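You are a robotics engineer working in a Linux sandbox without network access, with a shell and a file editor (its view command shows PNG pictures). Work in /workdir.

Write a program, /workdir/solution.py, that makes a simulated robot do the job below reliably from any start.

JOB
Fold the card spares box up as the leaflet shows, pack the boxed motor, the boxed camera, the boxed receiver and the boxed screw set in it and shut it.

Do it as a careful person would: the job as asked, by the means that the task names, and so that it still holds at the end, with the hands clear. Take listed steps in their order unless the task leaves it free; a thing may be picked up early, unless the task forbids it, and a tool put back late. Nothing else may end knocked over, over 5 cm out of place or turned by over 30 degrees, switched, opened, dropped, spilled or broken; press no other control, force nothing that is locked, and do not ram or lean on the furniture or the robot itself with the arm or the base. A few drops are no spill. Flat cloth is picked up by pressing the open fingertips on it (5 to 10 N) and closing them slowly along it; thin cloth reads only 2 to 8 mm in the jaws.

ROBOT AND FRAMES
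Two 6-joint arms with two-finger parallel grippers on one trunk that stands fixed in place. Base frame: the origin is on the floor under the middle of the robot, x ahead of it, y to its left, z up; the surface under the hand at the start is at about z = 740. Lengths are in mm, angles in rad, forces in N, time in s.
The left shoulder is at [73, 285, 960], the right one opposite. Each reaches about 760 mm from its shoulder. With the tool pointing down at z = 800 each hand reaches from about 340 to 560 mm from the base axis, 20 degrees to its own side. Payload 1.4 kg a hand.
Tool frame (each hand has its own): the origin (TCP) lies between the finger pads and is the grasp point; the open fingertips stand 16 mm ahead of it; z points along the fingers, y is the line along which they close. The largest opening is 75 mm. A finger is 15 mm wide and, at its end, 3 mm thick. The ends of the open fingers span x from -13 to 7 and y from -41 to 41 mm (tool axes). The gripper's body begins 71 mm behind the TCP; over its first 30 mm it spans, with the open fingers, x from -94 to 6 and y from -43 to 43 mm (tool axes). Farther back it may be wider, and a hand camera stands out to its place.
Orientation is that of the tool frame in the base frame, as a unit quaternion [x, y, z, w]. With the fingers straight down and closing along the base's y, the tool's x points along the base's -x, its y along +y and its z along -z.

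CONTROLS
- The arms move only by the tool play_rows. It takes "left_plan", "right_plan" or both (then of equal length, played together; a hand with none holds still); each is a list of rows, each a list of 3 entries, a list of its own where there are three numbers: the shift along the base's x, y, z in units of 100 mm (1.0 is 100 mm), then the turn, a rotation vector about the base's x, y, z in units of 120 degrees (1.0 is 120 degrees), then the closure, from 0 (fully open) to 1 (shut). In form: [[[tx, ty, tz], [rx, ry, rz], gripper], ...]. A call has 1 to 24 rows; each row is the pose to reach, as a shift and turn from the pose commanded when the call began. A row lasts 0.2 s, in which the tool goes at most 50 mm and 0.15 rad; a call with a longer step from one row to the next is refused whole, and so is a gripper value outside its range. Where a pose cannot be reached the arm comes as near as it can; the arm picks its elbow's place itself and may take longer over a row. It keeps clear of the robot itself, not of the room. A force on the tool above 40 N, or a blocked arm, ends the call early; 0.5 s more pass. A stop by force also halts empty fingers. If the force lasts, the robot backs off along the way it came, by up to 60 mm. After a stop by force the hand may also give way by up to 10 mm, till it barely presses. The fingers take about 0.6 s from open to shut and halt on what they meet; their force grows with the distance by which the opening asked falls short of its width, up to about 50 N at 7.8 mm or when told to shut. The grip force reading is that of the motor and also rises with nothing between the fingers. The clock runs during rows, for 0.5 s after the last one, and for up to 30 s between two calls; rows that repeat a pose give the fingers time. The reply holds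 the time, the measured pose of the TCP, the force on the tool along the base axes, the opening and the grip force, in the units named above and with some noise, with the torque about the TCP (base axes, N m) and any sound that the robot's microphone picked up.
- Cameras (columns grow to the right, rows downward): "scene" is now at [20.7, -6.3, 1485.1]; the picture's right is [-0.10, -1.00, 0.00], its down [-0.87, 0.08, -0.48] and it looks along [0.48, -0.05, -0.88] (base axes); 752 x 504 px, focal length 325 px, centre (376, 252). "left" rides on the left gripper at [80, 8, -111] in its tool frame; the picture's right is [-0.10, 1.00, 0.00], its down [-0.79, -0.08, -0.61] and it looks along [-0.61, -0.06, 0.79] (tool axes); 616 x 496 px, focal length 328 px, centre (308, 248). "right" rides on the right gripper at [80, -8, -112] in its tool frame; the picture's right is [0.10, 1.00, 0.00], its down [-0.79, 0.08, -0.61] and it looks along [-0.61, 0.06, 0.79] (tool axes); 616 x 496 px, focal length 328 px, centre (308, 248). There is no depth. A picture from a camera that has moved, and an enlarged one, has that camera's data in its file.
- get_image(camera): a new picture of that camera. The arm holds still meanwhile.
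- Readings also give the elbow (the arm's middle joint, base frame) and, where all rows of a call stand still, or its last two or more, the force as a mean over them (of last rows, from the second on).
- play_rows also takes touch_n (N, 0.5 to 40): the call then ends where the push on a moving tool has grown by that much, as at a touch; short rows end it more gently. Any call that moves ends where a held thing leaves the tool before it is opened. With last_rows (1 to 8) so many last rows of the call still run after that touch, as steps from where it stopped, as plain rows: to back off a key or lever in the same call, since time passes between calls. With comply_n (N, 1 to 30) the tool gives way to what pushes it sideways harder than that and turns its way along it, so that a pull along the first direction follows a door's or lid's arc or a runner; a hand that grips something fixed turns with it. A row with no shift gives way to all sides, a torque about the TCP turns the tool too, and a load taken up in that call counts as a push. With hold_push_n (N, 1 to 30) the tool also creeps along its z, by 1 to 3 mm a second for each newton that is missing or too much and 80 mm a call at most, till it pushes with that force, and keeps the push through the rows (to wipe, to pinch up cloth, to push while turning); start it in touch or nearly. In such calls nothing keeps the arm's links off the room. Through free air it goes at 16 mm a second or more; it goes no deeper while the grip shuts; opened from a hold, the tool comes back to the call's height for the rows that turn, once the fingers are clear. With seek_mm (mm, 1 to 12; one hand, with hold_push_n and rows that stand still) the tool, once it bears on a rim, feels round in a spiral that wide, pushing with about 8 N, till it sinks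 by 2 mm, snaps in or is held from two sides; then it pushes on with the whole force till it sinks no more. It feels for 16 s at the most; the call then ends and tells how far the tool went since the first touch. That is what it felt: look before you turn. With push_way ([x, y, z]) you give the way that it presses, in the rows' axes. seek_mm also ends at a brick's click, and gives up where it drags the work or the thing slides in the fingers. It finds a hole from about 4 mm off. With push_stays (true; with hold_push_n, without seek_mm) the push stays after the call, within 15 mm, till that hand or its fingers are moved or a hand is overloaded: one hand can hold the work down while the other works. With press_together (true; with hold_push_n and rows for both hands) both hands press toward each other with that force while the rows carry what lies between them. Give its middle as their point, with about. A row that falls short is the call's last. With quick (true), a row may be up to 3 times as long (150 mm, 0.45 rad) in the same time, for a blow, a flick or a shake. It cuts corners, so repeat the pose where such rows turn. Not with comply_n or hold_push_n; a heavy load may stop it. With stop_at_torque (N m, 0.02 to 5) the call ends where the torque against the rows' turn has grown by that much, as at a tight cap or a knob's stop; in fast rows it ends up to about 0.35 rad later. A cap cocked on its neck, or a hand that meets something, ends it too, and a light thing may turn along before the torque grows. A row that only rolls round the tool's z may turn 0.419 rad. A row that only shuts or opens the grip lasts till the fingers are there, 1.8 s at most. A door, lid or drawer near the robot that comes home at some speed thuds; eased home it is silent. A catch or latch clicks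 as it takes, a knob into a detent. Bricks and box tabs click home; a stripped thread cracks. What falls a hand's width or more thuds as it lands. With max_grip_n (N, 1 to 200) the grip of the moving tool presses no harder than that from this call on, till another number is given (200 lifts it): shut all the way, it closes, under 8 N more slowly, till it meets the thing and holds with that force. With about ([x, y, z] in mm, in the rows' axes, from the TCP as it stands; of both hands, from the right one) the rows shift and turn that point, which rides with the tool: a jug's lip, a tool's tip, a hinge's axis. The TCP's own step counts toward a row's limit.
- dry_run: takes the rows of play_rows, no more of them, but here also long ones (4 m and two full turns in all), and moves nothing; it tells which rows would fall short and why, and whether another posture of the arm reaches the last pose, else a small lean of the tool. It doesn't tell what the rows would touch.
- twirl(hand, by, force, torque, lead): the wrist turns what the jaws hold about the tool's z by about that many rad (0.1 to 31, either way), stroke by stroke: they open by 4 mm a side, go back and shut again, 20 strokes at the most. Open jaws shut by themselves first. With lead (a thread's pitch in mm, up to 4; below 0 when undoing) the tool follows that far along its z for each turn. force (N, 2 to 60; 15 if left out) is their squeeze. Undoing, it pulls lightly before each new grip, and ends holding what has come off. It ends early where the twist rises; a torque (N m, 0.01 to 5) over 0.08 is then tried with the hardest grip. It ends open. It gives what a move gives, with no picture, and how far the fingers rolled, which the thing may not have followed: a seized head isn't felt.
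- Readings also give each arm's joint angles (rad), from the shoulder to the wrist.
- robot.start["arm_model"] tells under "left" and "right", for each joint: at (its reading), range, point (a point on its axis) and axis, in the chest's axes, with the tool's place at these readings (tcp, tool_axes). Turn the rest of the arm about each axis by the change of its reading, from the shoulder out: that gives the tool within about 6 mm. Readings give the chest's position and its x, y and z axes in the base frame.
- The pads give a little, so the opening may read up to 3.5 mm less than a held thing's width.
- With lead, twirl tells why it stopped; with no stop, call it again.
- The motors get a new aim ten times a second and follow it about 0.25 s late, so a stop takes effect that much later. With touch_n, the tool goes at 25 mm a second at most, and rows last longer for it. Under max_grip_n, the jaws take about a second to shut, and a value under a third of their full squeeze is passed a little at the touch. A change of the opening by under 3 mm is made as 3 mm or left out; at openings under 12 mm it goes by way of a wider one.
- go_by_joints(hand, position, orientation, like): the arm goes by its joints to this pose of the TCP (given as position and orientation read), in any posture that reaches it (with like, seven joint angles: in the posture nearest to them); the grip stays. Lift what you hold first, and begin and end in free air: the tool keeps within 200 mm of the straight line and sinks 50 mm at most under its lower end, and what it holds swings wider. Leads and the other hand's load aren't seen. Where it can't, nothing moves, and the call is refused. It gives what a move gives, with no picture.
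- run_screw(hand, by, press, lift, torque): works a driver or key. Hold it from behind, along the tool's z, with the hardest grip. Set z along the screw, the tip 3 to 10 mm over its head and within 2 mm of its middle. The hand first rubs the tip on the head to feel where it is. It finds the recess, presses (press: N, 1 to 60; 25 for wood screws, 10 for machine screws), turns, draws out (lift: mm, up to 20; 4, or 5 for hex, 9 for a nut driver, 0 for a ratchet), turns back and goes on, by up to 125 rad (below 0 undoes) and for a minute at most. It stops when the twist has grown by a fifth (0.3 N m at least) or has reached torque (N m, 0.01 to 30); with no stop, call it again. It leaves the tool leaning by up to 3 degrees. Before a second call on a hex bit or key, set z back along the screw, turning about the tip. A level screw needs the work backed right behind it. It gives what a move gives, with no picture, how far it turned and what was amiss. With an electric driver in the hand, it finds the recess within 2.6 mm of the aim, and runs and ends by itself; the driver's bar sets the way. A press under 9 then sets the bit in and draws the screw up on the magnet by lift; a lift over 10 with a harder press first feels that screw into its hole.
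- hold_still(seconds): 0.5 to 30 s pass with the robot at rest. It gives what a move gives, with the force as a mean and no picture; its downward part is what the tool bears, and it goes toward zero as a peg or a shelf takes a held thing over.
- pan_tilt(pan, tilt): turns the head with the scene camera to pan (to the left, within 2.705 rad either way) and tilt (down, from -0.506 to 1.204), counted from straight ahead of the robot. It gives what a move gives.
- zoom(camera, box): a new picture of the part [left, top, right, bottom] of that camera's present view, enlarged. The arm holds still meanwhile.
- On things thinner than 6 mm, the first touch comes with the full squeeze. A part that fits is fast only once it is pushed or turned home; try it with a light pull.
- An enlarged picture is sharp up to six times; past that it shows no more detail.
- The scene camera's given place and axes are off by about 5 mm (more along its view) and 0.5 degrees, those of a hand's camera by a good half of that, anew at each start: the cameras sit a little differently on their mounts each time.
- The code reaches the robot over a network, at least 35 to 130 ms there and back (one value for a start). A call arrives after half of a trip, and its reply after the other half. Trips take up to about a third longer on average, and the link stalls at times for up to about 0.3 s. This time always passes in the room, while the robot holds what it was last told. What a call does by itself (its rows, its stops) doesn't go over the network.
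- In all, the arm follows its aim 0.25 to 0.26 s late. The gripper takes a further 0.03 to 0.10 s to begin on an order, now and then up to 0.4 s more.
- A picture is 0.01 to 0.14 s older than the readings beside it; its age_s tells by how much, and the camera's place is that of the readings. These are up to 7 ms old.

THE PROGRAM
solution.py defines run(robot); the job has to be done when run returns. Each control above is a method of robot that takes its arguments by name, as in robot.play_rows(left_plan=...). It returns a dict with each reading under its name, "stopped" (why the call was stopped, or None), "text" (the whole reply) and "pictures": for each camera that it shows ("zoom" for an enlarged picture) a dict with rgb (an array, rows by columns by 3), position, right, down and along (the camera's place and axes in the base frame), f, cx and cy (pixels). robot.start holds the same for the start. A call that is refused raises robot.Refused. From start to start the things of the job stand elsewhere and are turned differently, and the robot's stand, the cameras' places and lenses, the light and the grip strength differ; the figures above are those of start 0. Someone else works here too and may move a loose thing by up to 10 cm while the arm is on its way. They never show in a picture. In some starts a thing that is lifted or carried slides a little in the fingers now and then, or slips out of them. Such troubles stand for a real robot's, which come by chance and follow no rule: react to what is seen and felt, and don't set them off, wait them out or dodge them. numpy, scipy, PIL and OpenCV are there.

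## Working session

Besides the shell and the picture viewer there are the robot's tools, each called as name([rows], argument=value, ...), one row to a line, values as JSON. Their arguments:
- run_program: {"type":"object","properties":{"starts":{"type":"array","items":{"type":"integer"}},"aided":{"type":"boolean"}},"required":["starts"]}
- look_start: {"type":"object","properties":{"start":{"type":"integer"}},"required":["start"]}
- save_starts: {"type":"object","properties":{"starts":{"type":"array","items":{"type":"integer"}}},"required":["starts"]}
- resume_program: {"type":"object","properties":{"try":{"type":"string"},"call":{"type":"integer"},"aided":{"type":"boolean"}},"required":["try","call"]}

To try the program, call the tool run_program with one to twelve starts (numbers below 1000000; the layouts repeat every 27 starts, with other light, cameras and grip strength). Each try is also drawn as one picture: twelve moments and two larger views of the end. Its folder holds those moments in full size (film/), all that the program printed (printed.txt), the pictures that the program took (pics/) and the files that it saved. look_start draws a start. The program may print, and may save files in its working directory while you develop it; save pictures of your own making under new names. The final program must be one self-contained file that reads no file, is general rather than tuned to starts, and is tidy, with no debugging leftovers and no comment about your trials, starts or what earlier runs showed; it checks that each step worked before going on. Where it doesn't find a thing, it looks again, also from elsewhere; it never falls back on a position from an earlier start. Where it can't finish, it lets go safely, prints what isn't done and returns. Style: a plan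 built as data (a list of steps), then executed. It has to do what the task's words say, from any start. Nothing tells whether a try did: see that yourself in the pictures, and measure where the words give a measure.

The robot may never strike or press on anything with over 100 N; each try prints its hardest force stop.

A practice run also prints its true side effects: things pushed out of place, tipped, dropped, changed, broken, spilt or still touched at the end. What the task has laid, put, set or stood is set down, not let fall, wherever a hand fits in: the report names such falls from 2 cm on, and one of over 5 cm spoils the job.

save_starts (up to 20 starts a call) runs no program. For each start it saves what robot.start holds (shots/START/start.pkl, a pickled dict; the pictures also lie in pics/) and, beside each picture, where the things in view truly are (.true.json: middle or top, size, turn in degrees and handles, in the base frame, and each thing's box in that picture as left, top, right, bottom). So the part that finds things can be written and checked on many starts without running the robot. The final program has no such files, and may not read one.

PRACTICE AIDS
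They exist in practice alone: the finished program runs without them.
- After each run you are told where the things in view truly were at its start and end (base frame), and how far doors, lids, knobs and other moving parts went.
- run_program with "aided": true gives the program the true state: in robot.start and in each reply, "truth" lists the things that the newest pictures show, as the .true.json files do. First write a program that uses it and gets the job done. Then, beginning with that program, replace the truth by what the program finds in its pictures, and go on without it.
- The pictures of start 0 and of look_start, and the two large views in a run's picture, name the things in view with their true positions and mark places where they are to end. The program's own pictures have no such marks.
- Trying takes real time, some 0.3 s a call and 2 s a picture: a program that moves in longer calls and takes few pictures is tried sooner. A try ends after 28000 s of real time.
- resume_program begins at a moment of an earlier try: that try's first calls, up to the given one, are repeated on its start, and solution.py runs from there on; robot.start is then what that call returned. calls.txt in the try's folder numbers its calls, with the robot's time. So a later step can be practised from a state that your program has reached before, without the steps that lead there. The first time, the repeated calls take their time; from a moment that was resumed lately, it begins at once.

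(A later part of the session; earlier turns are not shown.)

run_program(starts=[1,3,4,5,34,9,11,12], aided=true)

```text
start 1: the program ran to its end; ended at 1383 s after 548 calls; force stops 0; side effects: none; picture: runs/062_start1/film.png
truly, at the start (base frame, mm): card spares box middle [364.0, 94.0, 741.0], turned -83.0 degrees; boxed motor middle [292.0, -143.0, 759.0], turned -96.0 degrees; card spares box inside top [366.0, 94.0, 743.0], turned -83.0 degrees; boxed camera middle [289.0, -233.0, 758.0], turned -88.0 degrees; boxed receiver middle [384.0, -148.0, 754.0], turned -96.0 degrees; boxed screw set middle [381.0, -238.0, 755.0], turned -88.0 degrees; card spares box right front ear middle [277.0, -36.0, 741.0], turned to -0.0 degrees (shut 90.0, open 0.0); card spares box front wall middle [266.0, 82.0, 741.0], turned to -0.0 degrees (shut 90.0, open 0.0); card spares box wall top middle [240.0, 79.0, 741.0], turned to -0.0 degrees (shut 90.0, open 0.0); card spares box inner wall middle [215.0, 76.0, 741.0], turned to 0.0 degrees (shut 90.0, open 0.0); card spares box right side middle [378.0, -24.0, 741.0], turned to 0.0 degrees (shut 90.0, open 0.0); card spares box left front ear middle [249.0, 200.0, 741.0], turned to -0.0 degrees (shut 90.0, open 0.0); order tray middle [337.0, -191.0, 745.0], turned -92.0 degrees; card spares box left side middle [350.0, 212.0, 741.0], turned to 0.0 degrees (shut 90.0, open 0.0); card spares box right back ear middle [476.0, -12.0, 741.0], turned to 0.0 degrees (shut 90.0, open 0.0); card spares box back wall middle [463.0, 106.0, 741.0], turned to -0.0 degrees (shut 90.0, open 0.0)
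truly, at the end (base frame, mm): card spares box middle [377.0, 33.0, 741.0], turned -118.0 degrees; boxed motor middle [376.0, 67.0, 758.0], turned -115.0 degrees; card spares box inside top [379.0, 33.0, 743.0], turned -118.0 degrees; boxed camera middle [341.0, 13.0, 757.0], turned -119.0 degrees; boxed receiver middle [431.0, 48.0, 753.0], turned -125.0 degrees; boxed screw set middle [390.0, -15.0, 754.0], turned -119.0 degrees; order tray middle [324.0, -216.0, 745.0], turned -100.0 degrees; card spares box wall top middle [313.0, 68.0, 787.0], turned to 77.4 degrees (shut 90.0, open 0.0); card spares box right lid wing middle [435.0, -103.0, 843.0], turned to 87.8 degrees (shut 90.0, open 0.0); card spares box left side middle [423.0, 119.0, 764.0], turned to 88.5 degrees (shut 90.0, open 0.0); card spares box front wall middle [310.0, 70.0, 764.0], turned to 89.5 degrees (shut 90.0, open 0.0); card spares box inner wall middle [316.0, 66.0, 766.0], turned to 101.4 degrees (shut 90.0, open 0.0); landing pad middle [557.0, -363.0, 764.0], its own corners [[566.0, -369.0, 741.0], [483.0, -275.0, 750.0], [546.0, -312.0, 830.0], [661.0, -477.0, 741.0]], 19% lying open; card spares box left lid wing middle [523.0, 60.0, 843.0], turned to 88.1 degrees (shut 90.0, open 0.0); card spares box right side middle [331.0, -52.0, 764.0], turned to 89.7 degrees (shut 90.0, open 0.0); card spares box left back ear middle [475.0, 62.0, 765.0], turned to 92.5 degrees (shut 90.0, open 0.0)
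truly, parts that move: card spares box right front ear turns from 90 (shut) to 0 (open) degrees: -0 at the start, -27 to 157.5 on the way, 89.6 at the end; card spares box front wall turns from 90 (shut) to 0 (open) degrees: -0 at the start, -0 to 95.1 on the way, 89.5 at the end; card spares box wall top turns from 90 (shut) to 0 (open) degrees: -0 at the start, -0 to 98.3 on the way, 77.4 at the end; card spares box inner wall turns from 90 (shut) to 0 (open) degrees: 0 at the start, 0 to 109.3 on the way, 101.4 at the end; card spares box right side turns from 90 (shut) to 0 (open) degrees: 0 at the start, -0.1 to 147.3 on the way, 89.7 at the end; card spares box left front ear turns from 90 (shut) to 0 (open) degrees: -0 at the start, -19.8 to 140.2 on the way, 89.6 at the end; card spares box left side turns from 90 (shut) to 0 (open) degrees: 0 at the start, 0 to 144.8 on the way, 88.5 at the end; card spares box right back ear turns from 90 (shut) to 0 (open) degrees: 0 at the start, -27.5 to 166.9 on the way, 94.1 at the end
pack the boxed screw set: stopped in row 6 (right hand): the held thing left the tool; the commanded pose is now the measured one
shut the lid: the tuck did not go in behind the front wall

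start 3: the program ran to its end; ended at 1127 s after 437 calls; force stops 0; side effects: none; picture: runs/062_start3/film.png
truly, at the start (base frame, mm): card spares box middle [448.0, 151.0, 741.0], turned -94.0 degrees; boxed motor middle [325.0, -58.0, 759.0], turned -93.0 degrees; card spares box inside top [450.0, 150.0, 743.0], turned -94.0 degrees; boxed camera middle [326.0, -148.0, 758.0], turned -85.0 degrees; boxed receiver middle [417.0, -59.0, 754.0], turned -93.0 degrees; boxed screw set middle [418.0, -149.0, 755.0], turned -85.0 degrees; order tray middle [372.0, -103.0, 745.0], turned -89.0 degrees; card spares box wall top middle [323.0, 159.0, 741.0], turned to -0.0 degrees (shut 90.0, open 0.0); card spares box inner wall middle [298.0, 161.0, 741.0], turned to 0.0 degrees (shut 90.0, open 0.0); card spares box front wall middle [349.0, 157.0, 741.0], turned to -0.0 degrees (shut 90.0, open 0.0); card spares box right front ear middle [339.0, 39.0, 741.0], turned to -0.0 degrees (shut 90.0, open 0.0); card spares box left front ear middle [354.0, 276.0, 741.0], turned to -0.0 degrees (shut 90.0, open 0.0); card spares box right side middle [440.0, 32.0, 741.0], turned to 0.0 degrees (shut 90.0, open 0.0); card spares box left side middle [456.0, 270.0, 741.0], turned to 0.0 degrees (shut 90.0, open 0.0); card spares box back wall middle [547.0, 144.0, 741.0], turned to -0.0 degrees (shut 90.0, open 0.0); card spares box right back ear middle [539.0, 25.0, 741.0], turned to 0.0 degrees (shut 90.0, open 0.0)
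truly, at the end (base frame, mm): card spares box middle [374.0, 156.0, 741.0], turned -82.0 degrees; boxed motor middle [347.0, 189.0, 758.0], turned -83.0 degrees; card spares box inside top [376.0, 156.0, 743.0], turned -82.0 degrees; boxed receiver middle [404.0, 199.0, 753.0], turned -82.0 degrees; boxed screw set middle [412.0, 124.0, 754.0], turned -82.0 degrees; card spares box left side middle [361.0, 252.0, 764.0], turned to 90.0 degrees (shut 90.0, open 0.0); card spares box left lid wing middle [366.0, 248.0, 766.0], turned to 87.7 degrees (shut 90.0, open 0.0); card spares box left front ear middle [292.0, 213.0, 764.0], turned to 89.6 degrees (shut 90.0, open 0.0); card spares box left back ear middle [437.0, 236.0, 764.0], turned to 89.4 degrees (shut 90.0, open 0.0); card spares box wall top middle [301.0, 146.0, 787.0], turned to 90.2 degrees (shut 90.0, open 0.0); card spares box lid middle [381.0, 157.0, 784.0], turned to 95.0 degrees (shut 90.0, open 0.0); card spares box inner wall middle [304.0, 146.0, 764.0], turned to 90.4 degrees (shut 90.0, open 0.0); card spares box front wall middle [298.0, 146.0, 764.0], turned to 89.4 degrees (shut 90.0, open 0.0); card spares box lid flap middle [309.0, 147.0, 763.0], turned to 82.9 degrees (shut 90.0, open 0.0); card spares box back wall middle [451.0, 167.0, 764.0], turned to 87.3 degrees (shut 90.0, open 0.0); order tray middle [372.0, -103.0, 745.0], turned -89.0 degrees
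truly, parts that move: card spares box wall top turns from 90 (shut) to 0 (open) degrees: -0 at the start, -0 to 97.7 on the way, 90.2 at the end; card spares box inner wall turns from 90 (shut) to 0 (open) degrees: 0 at the start, 0 to 109.6 on the way, 90.4 at the end; card spares box front wall turns from 90 (shut) to 0 (open) degrees: -0 at the start, -0 to 97.2 on the way, 89.4 at the end; card spares box right front ear turns from 90 (shut) to 0 (open) degrees: -0 at the start, -27.6 to 156.2 on the way, 89.6 at the end; card spares box left front ear turns from 90 (shut) to 0 (open) degrees: -0 at the start, -22.4 to 139.2 on the way, 89.6 at the end; card spares box right side turns from 90 (shut) to 0 (open) degrees: 0 at the start, -0.1 to 147.5 on the way, 89.5 at the end; card spares box left side turns from 90 (shut) to 0 (open) degrees: 0 at the start, -0.1 to 145.7 on the way, 90 at the end; card spares box back wall turns from 90 (shut) to 0 (open) degrees: -0 at the start, -0.1 to 90.7 on the way, 87.3 at the end

start 4: the program ran to its end; ended at 1122 s after 427 calls; force stops 0; side effects: none; picture: runs/062_start4/film.png
truly, at the start (base frame, mm): card spares box middle [415.0, 190.0, 741.0], turned -98.0 degrees; boxed motor middle [325.0, -69.0, 759.0], turned -93.0 degrees; card spares box inside top [416.0, 190.0, 743.0], turned -98.0 degrees; boxed camera middle [325.0, -159.0, 758.0], turned -86.0 degrees; boxed receiver middle [417.0, -70.0, 754.0], turned -93.0 degrees; boxed screw set middle [417.0, -160.0, 755.0], turned -86.0 degrees; card spares box right front ear middle [298.0, 86.0, 741.0], turned to -0.0 degrees (shut 90.0, open 0.0); card spares box front wall middle [316.0, 203.0, 741.0], turned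 to -0.0 degrees (shut 90.0, open 0.0); card spares box wall top middle [291.0, 207.0, 741.0], turned to -0.0 degrees (shut 90.0, open 0.0); order tray middle [371.0, -114.0, 745.0], turned -90.0 degrees; card spares box inner wall middle [265.0, 210.0, 741.0], turned to 0.0 degrees (shut 90.0, open 0.0); card spares box right side middle [399.0, 72.0, 741.0], turned to 0.0 degrees (shut 90.0, open 0.0); card spares box right back ear middle [497.0, 59.0, 741.0], turned to 0.0 degrees (shut 90.0, open 0.0); card spares box left front ear middle [329.0, 322.0, 741.0], turned to -0.0 degrees (shut 90.0, open 0.0); card spares box back wall middle [513.0, 177.0, 741.0], turned to -0.0 degrees (shut 90.0, open 0.0); card spares box left side middle [430.0, 308.0, 741.0], turned to 0.0 degrees (shut 90.0, open 0.0)
truly, at the end (base frame, mm): card spares box middle [335.0, 127.0, 741.0], turned -106.0 degrees; boxed motor middle [329.0, 164.0, 758.0], turned -106.0 degrees; card spares box inside top [337.0, 126.0, 743.0], turned -106.0 degrees; boxed camera middle [308.0, 96.0, 757.0], turned -106.0 degrees; boxed receiver middle [381.0, 154.0, 753.0], turned -106.0 degrees; boxed screw set middle [359.0, 79.0, 754.0], turned -106.0 degrees; card spares box left front ear middle [283.0, 212.0, 764.0], turned to 89.6 degrees (shut 90.0, open 0.0); card spares box left side middle [362.0, 220.0, 764.0], turned to 90.0 degrees (shut 90.0, open 0.0); card spares box wall top middle [265.0, 147.0, 787.0], turned to 78.0 degrees (shut 90.0, open 0.0); card spares box inner wall middle [268.0, 146.0, 766.0], turned to 100.9 degrees (shut 90.0, open 0.0); card spares box front wall middle [262.0, 148.0, 764.0], turned to 89.5 degrees (shut 90.0, open 0.0); card spares box left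 back ear middle [424.0, 176.0, 764.0], turned to 93.2 degrees (shut 90.0, open 0.0); card spares box left lid wing middle [508.0, 174.0, 835.0], turned to 87.6 degrees (shut 90.0, open 0.0); order tray middle [371.0, -114.0, 745.0], turned -90.0 degrees; card spares box right front ear middle [246.0, 81.0, 764.0], turned to 89.6 degrees (shut 90.0, open 0.0); card spares box back wall middle [425.0, 101.0, 757.0], turned to 42.7 degrees (shut 90.0, open 0.0)
truly, parts that move: card spares box right front ear turns from 90 (shut) to 0 (open) degrees: -0 at the start, -26.2 to 153.4 on the way, 89.6 at the end; card spares box front wall turns from 90 (shut) to 0 (open) degrees: -0 at the start, -0 to 97.7 on the way, 89.5 at the end; card spares box wall top turns from 90 (shut) to 0 (open) degrees: -0 at the start, -0 to 97.7 on the way, 78 at the end; card spares box inner wall turns from 90 (shut) to 0 (open) degrees: 0 at the start, 0 to 109.1 on the way, 100.9 at the end; card spares box right side turns from 90 (shut) to 0 (open) degrees: 0 at the start, 0 to 147 on the way, 89.2 at the end; card spares box right back ear turns from 90 (shut) to 0 (open) degrees: 0 at the start, -26.7 to 169.1 on the way, 89.5 at the end; card spares box left front ear turns from 90 (shut) to 0 (open) degrees: -0 at the start, -22.6 to 142.3 on the way, 89.6 at the end; card spares box back wall turns from 90 (shut) to 0 (open) degrees: -0 at the start, -0 to 90.7 on the way, 42.7 at the end
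pack the boxed camera: the right hand did not get hold of the boxed camera
pack the boxed camera: the right hand did not get hold of the boxed camera

start 5: the program ran to its end; ended at 1376 s after 536 calls; force stops 0; side effects: none; picture: runs/062_start5/film.png
truly, at the start (base frame, mm): card spares box middle [397.0, 174.0, 741.0], turned -80.0 degrees; boxed motor middle [279.0, -50.0, 759.0], turned -92.0 degrees; card spares box inside top [398.0, 174.0, 743.0], turned -80.0 degrees; boxed camera middle [281.0, -139.0, 758.0], turned -85.0 degrees; boxed receiver middle [371.0, -49.0, 754.0], turned -92.0 degrees; boxed screw set middle [373.0, -139.0, 755.0], turned -85.0 degrees; order tray middle [326.0, -94.0, 745.0], turned -89.0 degrees; card spares box front wall middle [299.0, 157.0, 741.0], turned to -0.0 degrees (shut 90.0, open 0.0); card spares box wall top middle [273.0, 153.0, 741.0], turned to -0.0 degrees (shut 90.0, open 0.0); card spares box right front ear middle [316.0, 40.0, 741.0], turned to -0.0 degrees (shut 90.0, open 0.0); card spares box inner wall middle [248.0, 149.0, 741.0], turned to 0.0 degrees (shut 90.0, open 0.0); card spares box right side middle [416.0, 56.0, 741.0], turned to 0.0 degrees (shut 90.0, open 0.0); card spares box left front ear middle [276.0, 274.0, 741.0], turned to -0.0 degrees (shut 90.0, open 0.0); card spares box left side middle [377.0, 291.0, 741.0], turned to 0.0 degrees (shut 90.0, open 0.0); card spares box back wall middle [494.0, 190.0, 741.0], turned to -0.0 degrees (shut 90.0, open 0.0); card spares box right back ear middle [514.0, 73.0, 741.0], turned to 0.0 degrees (shut 90.0, open 0.0)
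truly, at the end (base frame, mm): card spares box middle [418.0, 146.0, 741.0], turned -83.0 degrees; boxed motor middle [372.0, 185.0, 758.0], turned -81.0 degrees; card spares box inside top [419.0, 147.0, 743.0], turned -83.0 degrees; boxed camera middle [398.0, 108.0, 757.0], turned -85.0 degrees; boxed receiver middle [447.0, 192.0, 753.0], turned -83.0 degrees; boxed screw set middle [454.0, 114.0, 754.0], turned -83.0 degrees; card spares box left lid wing middle [504.0, 250.0, 851.0], turned to 88.3 degrees (shut 90.0, open 0.0); card spares box left front ear middle [337.0, 205.0, 764.0], turned to 89.6 degrees (shut 90.0, open 0.0); card spares box left side middle [407.0, 242.0, 764.0], turned to 90.0 degrees (shut 90.0, open 0.0); card spares box wall top middle [345.0, 138.0, 787.0], turned to 79.4 degrees (shut 90.0, open 0.0); card spares box lid flap middle [526.0, 159.0, 929.0], turned to 56.3 degrees (shut 90.0, open 0.0); card spares box inner wall middle [348.0, 138.0, 766.0], turned to 99.5 degrees (shut 90.0, open 0.0); card spares box front wall middle [341.0, 137.0, 764.0], turned to 89.5 degrees (shut 90.0, open 0.0); card spares box left back ear middle [481.0, 225.0, 764.0], turned to 92.8 degrees (shut 90.0, open 0.0); card spares box lid middle [532.0, 160.0, 846.0], turned to 35.3 degrees (shut 90.0, open 0.0); landing pad middle [557.0, -263.0, 764.0], its own corners [[566.0, -269.0, 741.0], [483.0, -175.0, 750.0], [546.0, -212.0, 830.0], [661.0, -377.0, 741.0]], 19% lying open
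truly, parts that move: card spares box front wall turns from 90 (shut) to 0 (open) degrees: -0 at the start, -0 to 97.5 on the way, 89.5 at the end; card spares box wall top turns from 90 (shut) to 0 (open) degrees: -0 at the start, -0 to 97.6 on the way, 79.4 at the end; card spares box right front ear turns from 90 (shut) to 0 (open) degrees: -0 at the start, -27.1 to 158.5 on the way, 89.6 at the end; card spares box inner wall turns from 90 (shut) to 0 (open) degrees: 0 at the start, 0 to 109.6 on the way, 99.5 at the end; card spares box right side turns from 90 (shut) to 0 (open) degrees: 0 at the start, -0.1 to 147.4 on the way, 89.7 at the end; card spares box left front ear turns from 90 (shut) to 0 (open) degrees: -0 at the start, -23.3 to 142.7 on the way, 89.6 at the end; card spares box left side turns from 90 (shut) to 0 (open) degrees: 0 at the start, 0 to 146.1 on the way, 90 at the end; card spares box back wall turns from 90 (shut) to 0 (open) degrees: -0 at the start, -0.2 to 90.8 on the way, 56.6 at the end
pack the boxed camera: the right hand did not get hold of the boxed camera

start 34: the program ran to its end; ended at 1262 s after 475 calls; force stops 0; side effects: none; picture: runs/062_start34/film.png
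truly, at the start (base frame, mm): card spares box middle [456.0, 159.0, 741.0], turned -121.0 degrees; boxed motor middle [351.0, -80.0, 759.0], turned -91.0 degrees; card spares box inside top [457.0, 158.0, 743.0], turned -121.0 degrees; boxed camera middle [355.0, -170.0, 758.0], turned -84.0 degrees; boxed receiver middle [443.0, -78.0, 754.0], turned -91.0 degrees; boxed screw set middle [447.0, -168.0, 755.0], turned -84.0 degrees; card spares box right front ear middle [307.0, 111.0, 741.0], turned to -0.0 degrees (shut 90.0, open 0.0); card spares box wall top middle [349.0, 225.0, 741.0], turned to -0.0 degrees (shut 90.0, open 0.0); card spares box front wall middle [371.0, 211.0, 741.0], turned to -0.0 degrees (shut 90.0, open 0.0); card spares box inner wall middle [328.0, 238.0, 741.0], turned to 0.0 degrees (shut 90.0, open 0.0); card spares box right side middle [394.0, 58.0, 741.0], turned to 0.0 degrees (shut 90.0, open 0.0); order tray middle [399.0, -124.0, 745.0], turned -87.0 degrees; card spares box left front ear middle [431.0, 314.0, 741.0], turned to -0.0 degrees (shut 90.0, open 0.0); card spares box right back ear middle [478.0, 6.0, 741.0], turned to 0.0 degrees (shut 90.0, open 0.0); card spares box back wall middle [541.0, 107.0, 741.0], turned to -0.0 degrees (shut 90.0, open 0.0); card spares box left side middle [518.0, 261.0, 741.0], turned to 0.0 degrees (shut 90.0, open 0.0)
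truly, at the end (base frame, mm): card spares box middle [365.0, 134.0, 741.0], turned -87.0 degrees; boxed motor middle [357.0, 167.0, 758.0], turned -82.0 degrees; card spares box inside top [366.0, 134.0, 743.0], turned -87.0 degrees; boxed camera middle [347.0, 95.0, 757.0], turned -88.0 degrees; boxed receiver middle [419.0, 173.0, 760.0], turned -74.0 degrees; boxed screw set middle [401.0, 99.0, 754.0], turned -87.0 degrees; card spares box left lid wing middle [473.0, 232.0, 851.0], turned to 87.5 degrees (shut 90.0, open 0.0); card spares box left side middle [360.0, 231.0, 764.0], turned to 89.8 degrees (shut 90.0, open 0.0); card spares box left front ear middle [288.0, 199.0, 764.0], turned to 89.6 degrees (shut 90.0, open 0.0); card spares box lid flap middle [502.0, 141.0, 925.0], turned to 56.7 degrees (shut 90.0, open 0.0); card spares box wall top middle [291.0, 131.0, 787.0], turned to 77.1 degrees (shut 90.0, open 0.0); card spares box left back ear middle [436.0, 209.0, 764.0], turned to 86.4 degrees (shut 90.0, open 0.0); card spares box inner wall middle [295.0, 131.0, 766.0], turned to 101.7 degrees (shut 90.0, open 0.0); card spares box front wall middle [288.0, 131.0, 764.0], turned to 89.5 degrees (shut 90.0, open 0.0); card spares box lid middle [493.0, 141.0, 843.0], turned to 26.3 degrees (shut 90.0, open 0.0); order tray middle [399.0, -124.0, 745.0], turned -88.0 degrees
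truly, parts that move: card spares box right front ear turns from 90 (shut) to 0 (open) degrees: -0 at the start, -26.4 to 158.3 on the way, 89.6 at the end; card spares box wall top turns from 90 (shut) to 0 (open) degrees: -0 at the start, -0 to 97.6 on the way, 77.1 at the end; card spares box front wall turns from 90 (shut) to 0 (open) degrees: -0 at the start, -0 to 96.1 on the way, 89.5 at the end; card spares box inner wall turns from 90 (shut) to 0 (open) degrees: 0 at the start, 0 to 108.3 on the way, 101.7 at the end; card spares box right side turns from 90 (shut) to 0 (open) degrees: 0 at the start, 0 to 147.1 on the way, 89 at the end; card spares box left front ear turns from 90 (shut) to 0 (open) degrees: -0 at the start, -22.1 to 140.5 on the way, 89.6 at the end; card spares box right back ear turns from 90 (shut) to 0 (open) degrees: 0 at the start, -26.9 to 172 on the way, 90.7 at the end; card spares box back wall turns from 90 (shut) to 0 (open) degrees: -0 at the start, -0 to 90.7 on the way, 46.9 at the end

start 9: the program ran to its end; ended at 1084 s after 440 calls; force stops 1, the hardest at 40 N; side effects: none; picture: runs/062_start9/film.png
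truly, at the start (base frame, mm): card spares box middle [368.0, 89.0, 741.0], turned -88.0 degrees; boxed motor middle [225.0, -135.0, 759.0], turned -100.0 degrees; card spares box inside top [369.0, 89.0, 743.0], turned -88.0 degrees; boxed camera middle [215.0, -224.0, 758.0], turned -93.0 degrees; boxed receiver middle [316.0, -147.0, 754.0], turned -100.0 degrees; boxed screw set middle [306.0, -236.0, 755.0], turned -92.0 degrees; card spares box right front ear middle [271.0, -34.0, 741.0], turned to -0.0 degrees (shut 90.0, open 0.0); card spares box front wall middle [269.0, 85.0, 741.0], turned to -0.0 degrees (shut 90.0, open 0.0); card spares box wall top middle [243.0, 84.0, 741.0], turned to -0.0 degrees (shut 90.0, open 0.0); card spares box inner wall middle [217.0, 83.0, 741.0], turned to 0.0 degrees (shut 90.0, open 0.0); card spares box right side middle [373.0, -30.0, 741.0], turned to 0.0 degrees (shut 90.0, open 0.0); order tray middle [265.0, -185.0, 745.0], turned -96.0 degrees; card spares box left front ear middle [261.0, 204.0, 741.0], turned to -0.0 degrees (shut 90.0, open 0.0); card spares box right back ear middle [471.0, -26.0, 741.0], turned to 0.0 degrees (shut 90.0, open 0.0); card spares box back wall middle [467.0, 93.0, 741.0], turned to -0.0 degrees (shut 90.0, open 0.0); card spares box left side middle [363.0, 208.0, 741.0], turned to 0.0 degrees (shut 90.0, open 0.0)
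truly, at the end (base frame, mm): card spares box middle [351.0, 68.0, 741.0], turned -106.0 degrees; boxed motor middle [225.0, -135.0, 759.0], turned -100.0 degrees; card spares box inside top [353.0, 68.0, 743.0], turned -106.0 degrees; boxed camera middle [215.0, -224.0, 758.0], turned -93.0 degrees; boxed receiver middle [396.0, 95.0, 753.0], turned -106.0 degrees; boxed screw set middle [375.0, 24.0, 754.0], turned -106.0 degrees; order tray middle [266.0, -185.0, 745.0], turned -96.0 degrees; landing pad middle [507.0, -363.0, 764.0], its own corners [[516.0, -369.0, 741.0], [433.0, -275.0, 750.0], [496.0, -312.0, 830.0], [611.0, -477.0, 741.0]], 19% lying open; card spares box left side middle [378.0, 161.0, 764.0], turned to 90.0 degrees (shut 90.0, open 0.0); card spares box wall top middle [281.0, 88.0, 787.0], turned to 79.3 degrees (shut 90.0, open 0.0); card spares box front wall middle [277.0, 89.0, 764.0], turned to 89.5 degrees (shut 90.0, open 0.0); card spares box inner wall middle [284.0, 87.0, 766.0], turned to 99.6 degrees (shut 90.0, open 0.0); card spares box right lid wing middle [475.0, -63.0, 834.0], turned to 88.0 degrees (shut 90.0, open 0.0); card spares box left back ear middle [440.0, 117.0, 764.0], turned to 93.6 degrees (shut 90.0, open 0.0); card spares box left lid wing middle [525.0, 115.0, 834.0], turned to 88.5 degrees (shut 90.0, open 0.0); blue club t-shirt middle [542.0, 526.0, 779.0], its own corners (two of the hem, then the upper outer ends) [[547.0, 607.0, 746.0], [565.0, 531.0, 745.0], [444.0, 510.0, 745.0], [615.0, 587.0, 747.0]], the middle of its top edge [489.0, 434.0, 746.0], 17% lying open
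truly, parts that move: card spares box right front ear turns from 90 (shut) to 0 (open) degrees: -0 at the start, -27 to 157.6 on the way, 89.6 at the end; card spares box front wall turns from 90 (shut) to 0 (open) degrees: -0 at the start, -0.1 to 95.9 on the way, 89.5 at the end; card spares box wall top turns from 90 (shut) to 0 (open) degrees: -0 at the start, -0 to 97.7 on the way, 79.3 at the end; card spares box inner wall turns from 90 (shut) to 0 (open) degrees: 0 at the start, 0 to 109.5 on the way, 99.6 at the end; card spares box right side turns from 90 (shut) to 0 (open) degrees: 0 at the start, -0.1 to 147.3 on the way, 89.4 at the end; card spares box left front ear turns from 90 (shut) to 0 (open) degrees: -0 at the start, -20.4 to 138.7 on the way, 89.6 at the end; card spares box right back ear turns from 90 (shut) to 0 (open) degrees: 0 at the start, -27.5 to 169.8 on the way, 89.3 at the end; card spares box back wall turns from 90 (shut) to 0 (open) degrees: -0 at the start, -0.1 to 90.7 on the way, 41.7 at the end
raise the front wall: stopped in row 6 (left hand): the force on the tool passed its limit at 40 N (the readings are from after the stop); the commanded pose is now the measured one
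pack the boxed motor: the right hand did not get hold of the boxed motor
pack the boxed motor: the right hand did not get hold of the boxed motor
pack the boxed motor: the right hand did not get hold of the boxed motor

start 11: the program ran to its end; ended at 1147 s after 454 calls; force stops 0; side effects: none; picture: runs/062_start11/film.png
truly, at the start (base frame, mm): card spares box middle [358.0, 63.0, 741.0], turned -81.0 degrees; boxed motor middle [243.0, -161.0, 759.0], turned -93.0 degrees; card spares box inside top [359.0, 64.0, 743.0], turned -81.0 degrees; boxed camera middle [244.0, -251.0, 758.0], turned -86.0 degrees; boxed receiver middle [335.0, -162.0, 754.0], turned -93.0 degrees; boxed screw set middle [336.0, -252.0, 755.0], turned -85.0 degrees; order tray middle [290.0, -207.0, 745.0], turned -89.0 degrees; card spares box front wall middle [260.0, 47.0, 741.0], turned to -0.0 degrees (shut 90.0, open 0.0); card spares box wall top middle [234.0, 43.0, 741.0], turned to -0.0 degrees (shut 90.0, open 0.0); card spares box right front ear middle [276.0, -71.0, 741.0], turned to -0.0 degrees (shut 90.0, open 0.0); card spares box inner wall middle [209.0, 39.0, 741.0], turned to 0.0 degrees (shut 90.0, open 0.0); card spares box right side middle [377.0, -54.0, 741.0], turned to 0.0 degrees (shut 90.0, open 0.0); card spares box left front ear middle [238.0, 164.0, 741.0], turned to -0.0 degrees (shut 90.0, open 0.0); card spares box left side middle [339.0, 181.0, 741.0], turned to 0.0 degrees (shut 90.0, open 0.0); card spares box back wall middle [456.0, 79.0, 741.0], turned to -0.0 degrees (shut 90.0, open 0.0); landing pad middle [507.0, -363.0, 764.0], its own corners [[516.0, -369.0, 741.0], [433.0, -275.0, 750.0], [496.0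, -312.0, 830.0], [611.0, -477.0, 741.0]], 19% lying open
truly, at the end (base frame, mm): card spares box middle [342.0, 37.0, 741.0], turned -106.0 degrees; boxed motor middle [333.0, 80.0, 758.0], turned -107.0 degrees; card spares box inside top [344.0, 36.0, 743.0], turned -106.0 degrees; boxed camera middle [313.0, 11.0, 757.0], turned -105.0 degrees; boxed receiver middle [387.0, 63.0, 753.0], turned -107.0 degrees; boxed screw set middle [367.0, -9.0, 754.0], turned -107.0 degrees; order tray middle [290.0, -206.0, 745.0], turned -89.0 degrees; landing pad middle [503.0, -366.0, 757.0], its own corners [[515.0, -372.0, 741.0], [435.0, -269.0, 747.0], [471.0, -308.0, 789.0], [610.0, -478.0, 741.0]], 19% lying open; card spares box left side middle [370.0, 129.0, 764.0], turned to 89.1 degrees (shut 90.0, open 0.0); card spares box right lid wing middle [464.0, -95.0, 835.0], turned to 87.9 degrees (shut 90.0, open 0.0); card spares box wall top middle [272.0, 57.0, 787.0], turned to 78.9 degrees (shut 90.0, open 0.0); card spares box right side middle [315.0, -56.0, 764.0], turned to 89.7 degrees (shut 90.0, open 0.0); blue club t-shirt middle [542.0, 526.0, 779.0], its own corners (two of the hem, then the upper outer ends) [[547.0, 607.0, 746.0], [565.0, 531.0, 745.0], [444.0, 510.0, 745.0], [615.0, 587.0, 747.0]], the middle of its top edge [489.0, 434.0, 746.0], 17% lying open; shirt tub middle [532.0, 535.0, 782.0], turned 180.0 degrees; card spares box front wall middle [269.0, 58.0, 764.0], turned to 89.5 degrees (shut 90.0, open 0.0); card spares box inner wall middle [276.0, 56.0, 766.0], turned to 100.0 degrees (shut 90.0, open 0.0)
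truly, parts that move: card spares box front wall turns from 90 (shut) to 0 (open) degrees: -0 at the start, -0 to 93.5 on the way, 89.5 at the end; card spares box wall top turns from 90 (shut) to 0 (open) degrees: -0 at the start, -0 to 97.7 on the way, 78.9 at the end; card spares box right front ear turns from 90 (shut) to 0 (open) degrees: -0 at the start, -25 to 155.3 on the way, 89.6 at the end; card spares box inner wall turns from 90 (shut) to 0 (open) degrees: 0 at the start, 0 to 109.4 on the way, 100 at the end; card spares box right side turns from 90 (shut) to 0 (open) degrees: 0 at the start, 0 to 146.6 on the way, 89.7 at the end; card spares box left front ear turns from 90 (shut) to 0 (open) degrees: -0 at the start, -18.7 to 144 on the way, 89.6 at the end; card spares box left side turns from 90 (shut) to 0 (open) degrees: 0 at the start, 0 to 144.3 on the way, 89.1 at the end; card spares box back wall turns from 90 (shut) to 0 (open) degrees: -0 at the start, -0.1 to 90.7 on the way, 42.4 at the end
pack the boxed camera: the right hand did not get hold of the boxed camera
pack the boxed camera: the right hand did not get hold of the boxed camera

start 12: the program ran to its end; ended at 1355 s after 507 calls; force stops 0; side effects: none; picture: runs/062_start12/film.png
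truly, at the start (base frame, mm): card spares box middle [375.0, 120.0, 741.0], turned -112.0 degrees; boxed motor middle [260.0, -130.0, 759.0], turned -81.0 degrees; card spares box inside top [376.0, 120.0, 743.0], turned -112.0 degrees; boxed camera middle [280.0, -218.0, 758.0], turned -73.0 degrees; boxed receiver middle [350.0, -111.0, 754.0], turned -81.0 degrees; boxed screw set middle [371.0, -199.0, 755.0], turned -73.0 degrees; card spares box right front ear middle [236.0, 49.0, 741.0], turned to -0.0 degrees (shut 90.0, open 0.0); card spares box front wall middle [283.0, 158.0, 741.0], turned to -0.0 degrees (shut 90.0, open 0.0); card spares box wall top middle [259.0, 168.0, 741.0], turned to -0.0 degrees (shut 90.0, open 0.0); card spares box right side middle [330.0, 10.0, 741.0], turned to 0.0 degrees (shut 90.0, open 0.0); order tray middle [315.0, -164.0, 745.0], turned -77.0 degrees; card spares box inner wall middle [235.0, 177.0, 741.0], turned to 0.0 degrees (shut 90.0, open 0.0); card spares box right back ear middle [421.0, -27.0, 741.0], turned to 0.0 degrees (shut 90.0, open 0.0); card spares box back wall middle [467.0, 83.0, 741.0], turned to -0.0 degrees (shut 90.0, open 0.0); card spares box left front ear middle [326.0, 269.0, 741.0], turned to -0.0 degrees (shut 90.0, open 0.0); card spares box left side middle [420.0, 231.0, 741.0], turned to 0.0 degrees (shut 90.0, open 0.0)
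truly, at the end (base frame, mm): card spares box middle [369.0, 72.0, 741.0], turned -103.0 degrees; boxed motor middle [360.0, 111.0, 758.0], turned -103.0 degrees; card spares box inside top [370.0, 71.0, 743.0], turned -103.0 degrees; boxed camera middle [341.0, 38.0, 757.0], turned -103.0 degrees; boxed receiver middle [413.0, 100.0, 753.0], turned -104.0 degrees; boxed screw set middle [392.0, 26.0, 754.0], turned -104.0 degrees; card spares box left front ear middle [313.0, 155.0, 764.0], turned to 89.6 degrees (shut 90.0, open 0.0); card spares box left side middle [391.0, 166.0, 764.0], turned to 89.2 degrees (shut 90.0, open 0.0); card spares box left lid wing middle [489.0, 139.0, 842.0], turned to 83.3 degrees (shut 90.0, open 0.0); order tray middle [308.0, -177.0, 745.0], turned -78.0 degrees; card spares box wall top middle [297.0, 89.0, 787.0], turned to 88.6 degrees (shut 90.0, open 0.0); card spares box front wall middle [294.0, 89.0, 764.0], turned to 89.3 degrees (shut 90.0, open 0.0); card spares box inner wall middle [301.0, 88.0, 765.0], turned to 90.5 degrees (shut 90.0, open 0.0); card spares box lid flap middle [477.0, 46.0, 923.0], turned to 44.9 degrees (shut 90.0, open 0.0); card spares box left back ear middle [455.0, 124.0, 764.0], turned to 94.1 degrees (shut 90.0, open 0.0); landing pad middle [557.0, -313.0, 764.0], its own corners [[566.0, -319.0, 741.0], [483.0, -225.0, 750.0], [546.0, -262.0, 830.0], [661.0, -427.0, 741.0]], 19% lying open
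truly, parts that move: card spares box right front ear turns from 90 (shut) to 0 (open) degrees: -0 at the start, -25.9 to 156.9 on the way, 89.6 at the end; card spares box front wall turns from 90 (shut) to 0 (open) degrees: -0 at the start, -0 to 97.5 on the way, 89.3 at the end; card spares box wall top turns from 90 (shut) to 0 (open) degrees: -0 at the start, -0 to 97.2 on the way, 88.6 at the end; card spares box right side turns from 90 (shut) to 0 (open) degrees: 0 at the start, 0 to 146.9 on the way, 89.1 at the end; card spares box inner wall turns from 90 (shut) to 0 (open) degrees: 0 at the start, 0 to 108.5 on the way, 90.5 at the end; card spares box right back ear turns from 90 (shut) to 0 (open) degrees: 0 at the start, -26.4 to 168.4 on the way, 88.2 at the end; card spares box back wall turns from 90 (shut) to 0 (open) degrees: -0 at the start, -0.2 to 90.7 on the way, 33.9 at the end; card spares box left front ear turns from 90 (shut) to 0 (open) degrees: -0 at the start, -22.9 to 140 on the way, 89.6 at the end
```

```bash
cd /workdir; mkdir -p keep/062 && cp -r runs/062_* keep/062/; dev/oo 062_start3 | grep -v "^M" | head -5;  for s in 1 5 34; do echo "== $s"; dev/oo 062_start$s'$' 2>/dev/null; done; sed -i 's|d=$(ls -d runs/$1\* \| tail -1)|d=runs/$1; [ -d $d ] \|\| d=$(ls -d runs/$1* \| tail -1)|' dev/oo; head -3 dev/oo; dev/oo 062_start1 . 170
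```

```text
left misfit [0.7 0.8 0.9 1. 0.4 0.9 0.7 0.3]
blank [465. 160.] -30.00 off [9. 1.] 1.30 tray [ 415.4 -126.4] [ 0.9 -2.2]
22 LOOK 465,160,-29 m1.01 err 0,0,0.0 F=-0 top=-0 in=0 B=0 lid=0 tk=0 L=0 lfe=-0 lbe=0 lw=0 R=0 rfe=-0 rbe=0 rw=0
right misfit [4.4 1.3 1.1 0.9 0.9 0.8 2.2 1. ]
40 LOOK 465,160,-29 m1.01 err 0,0,0.0 
== 1
== 5
== 34
#!/bin/bash
# oo RUN [from-pattern] : compact out.txt
cd /workdir; d=runs/$1; [ -d $d ] || d=$(ls -d runs/$1* | tail -1)
left misfit [0.4 0.7 1. 0.9 0.5 1.2 0.5 0.4]
blank [366. 112.] 7.50 off [ 2. 18.] 0.56 tray [ 341.9 -173.9] [ 0.1 -0.7]
22 LOOK 365,111,7 m0.91 err -0,-0,0.0 F=-0 top=-0 in=0 B=-0 lid=0 tk=0 L=0 lfe=-0 lbe=0 lw=0 R=0 rfe=-0 rbe=0 rw=-0
right misfit [1.3 0.8 0.9 1.3 0.5 0.8 0.6 0.6]
40 LOOK 365,111,7 m0.91 err -0,-0,0.0 
42 LOOK 365,111,7 m0.91 err -0,-0,0.0 
M lay the blank straight 0
span 286.48
50 LOOK 391,97,-8 m0.94 err -0,0,0.0 
M fold the left side up 0
78 LOOK 393,144,-9 m0.96 err 0,0,0.1 B=3 L=84 lfe=-8 lbe=-8 R=18 
M fold the right side up 0
95 LOOK 393,84,-7 m0.94 err -0,0,0.2 R=83 rfe=-13 rbe=-14 
M fold the left front ear in 0
108 LOOK 392,84,-7 m0.91 err -0,0,0.2 L=77 lfe=73 
M fold the right front ear in 0
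122 LOOK 392,84,-7 m0.92 err -0,0,0.1 rfe=83 
M fold the left back ear in 0
135 LOOK 392,84,-7 m0.88 err -1,0,0.1 L=74 lbe=86 
M fold the right back ear in 0
148 LOOK 392,84,-7 m0.92 err -1,0,0.1 R=75 rbe=87 
M raise the front wall 0
172 LOOK 386,76,-7 m0.93 err -1,0,-0.3 F=50 R=78 
M set the sides upright 0
180 LOOK 388,76,-7 m0.93 err -0,0,0.0 L=86 lfe=84 R=88 rfe=86 
M roll the inner wall over 0
 # 196 heard: click, click
201 LOOK 395,75,-8 m0.87 err -1,-0,0.1 F=90 top=80 in=99 L=90 lfe=90 rfe=90 
M firm the left back ear 0
214 LOOK 395,76,-8 m0.87 err -0,-0,0.1 lbe=93 
M firm the right back ear 0
227 LOOK 396,76,-8 m0.87 err -0,-0,0.0 rbe=94 
M raise the back wall and lid 0
234 HELD 363,66,-3 m0.96 err -1,1,-0.1 p16/16 tk=-4 
248 LOOK 366,70,-3 m0.92 err 0,0,0.3 B=41 
M fold the tuck in 0
255 HELD 329,88,45 m0.86 err -1,1,-0.0 p1/0 
272 LOOK 336,174,-8 m0.83 err -2,-1,-0.2 B=9 lid=3 tk=57 
M fold the right wing in 0
279 HELD 351,245,-12 m0.96 err -1,1,0.1 p2/0 
299 LOOK 355,243,-12 m0.80 err -1,-0,0.1 B=6 lid=-2 rw=85
M fold the left wing in 0
306 HELD 344,140,-5 m0.77 err -3,-0,0.1 p4/3 in=102 
326 LOOK 348,140,-5 m0.78 err -1,-1,0.1 lid=3 tk=52 lw=88 
M stand the lid up again 0
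333 HELD 349,76,-7 m0.92 err -1,-0,-0.0 p10/10 
348 LOOK 346,78,-15 m0.84 err -1,-0,-0.1 B=42 rw=88
M pack the boxed receiver 0
 sight boxed receiver True uv [ 97.1 -190.6] hd 12 size (34, 54, 20) err [ 0.2 -1.4] 1 z 754 tilt 0
361 LOOK 346,78,-15 m0.84 err -1,-0,-0.1 
 sight boxed receiver True 1.36 uv [34.1 40.4] hd -0 size (34, 54, 20) err [-0.5 -0.1] 0 z 753 tilt 0
M pack the boxed screw set 0
 sight boxed screw set True uv [ 119.6 -277.9] hd 19 size (34, 48, 22) err [ 0.3 -1.6] 0 z 755 tilt 0
 # 370 stopped in row 6 (right hand): the held thing left the tool; the commanded pose is now the measured one
FAILED pack the boxed screw set stopped in row 6 (right hand): the held thing left the tool; the commanded pose is now the measured one
375 LOOK 346,78,-15 m0.84 err -1,-0,-0.1 
 sight boxed screw set True 1.42 uv [ 127.7 -274.6] hd 16 size (34, 48, 22) err [ 0. -0.7] 0 z 755 tilt 0
M pack the boxed screw set 1
 sight boxed screw set True uv [ 127.9 -275.2] hd 16 size (34, 48, 22) err [ 0. -1.3] 0 z 755 tilt 0
389 LOOK 346,78,-15 m0.82 err -1,-0,-0.1 
 sight boxed screw set True 1.38 uv [ 34.3 -35.4] hd -1 size (34, 48, 22) err [-0.6 0.1] -1 z 754 tilt 0
M pack the boxed motor 0
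 sight boxed motor True uv [ 6.9 -211.5] hd 101 size (44, 44, 30) err [-0.2 -1.3] 0 z 759 tilt 0
403 LOOK 346,78,-15 m0.82 err -1,-0,-0.1 
 sight boxed motor True 1.27 uv [-25.5 38.8] hd 88 size (44, 44, 30) err [-6.2 2. ] -2 z 758 tilt 0
M pack the boxed camera 0
 sight boxed camera True uv [ 29.2 -299.2] hd 18 size (38, 52, 28) err [-0.4 -1.7] -1 z 758 tilt 0
417 LOOK 346,78,-15 m0.83 err -1,-0,-0.1 
 sight boxed camera True 1.23 uv [-20.5 -34. ] hd -1 size (38, 52, 28) err [-0.8 -0.2] -2 z 757 tilt 0
M shut the lid 0
425 HELD 375,86,-1 m0.89 err -0,-0,0.2 p0/0 lid=0 tk=55 rbe=90 
434 HELD 373,85,0 m0.90 err 1,-0,0.2 p3/0 top=77 B=90 lid=28 
M leant
M low
FAILED shut the lid the tuck did not go in behind the front wall
466 LOOK 377,83,4 m0.95 err -0,-0,0.2 B=48 lid=45 tk=38(53!) lbe=89 
M shut the lid 1
473 HELD 365,88,0 m0.72 err -0,0,0.0 p-0/0 B=49(44!) lw=83 
482 HELD 364,88,0 m0.76 err -2,-1,-0.3 p-1/0 B=67 lid=57 tk=33(54!) lw=88(83!) 
M leant
M low
506 LOOK 418,35,-11 m0.62** err -14,3,1.2 B=61 lid=-1 tk=90 lbe=6 lw=88 rbe=81 
M shut the lid 2
515 HELD 369,88,-1 m0.54** err -3,2,-0.8 p-1/0 B=49 lid=38 tk=39 lbe=14 rbe=94(81!) 
523 HELD 371,88,0 m0.68 err -1,0,-0.1 p-1/0 B=88 lid=57(39!) tk=49(40!) lw=88(94!) 
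M leant
M low
547 LOOK 378,51,-27 m0.66** err -1,-0,0.1 B=53 lid=12 tk=90 lbe=11 lw=88(94!) rbe=93 
LEFT ['shut the lid']
M end
```

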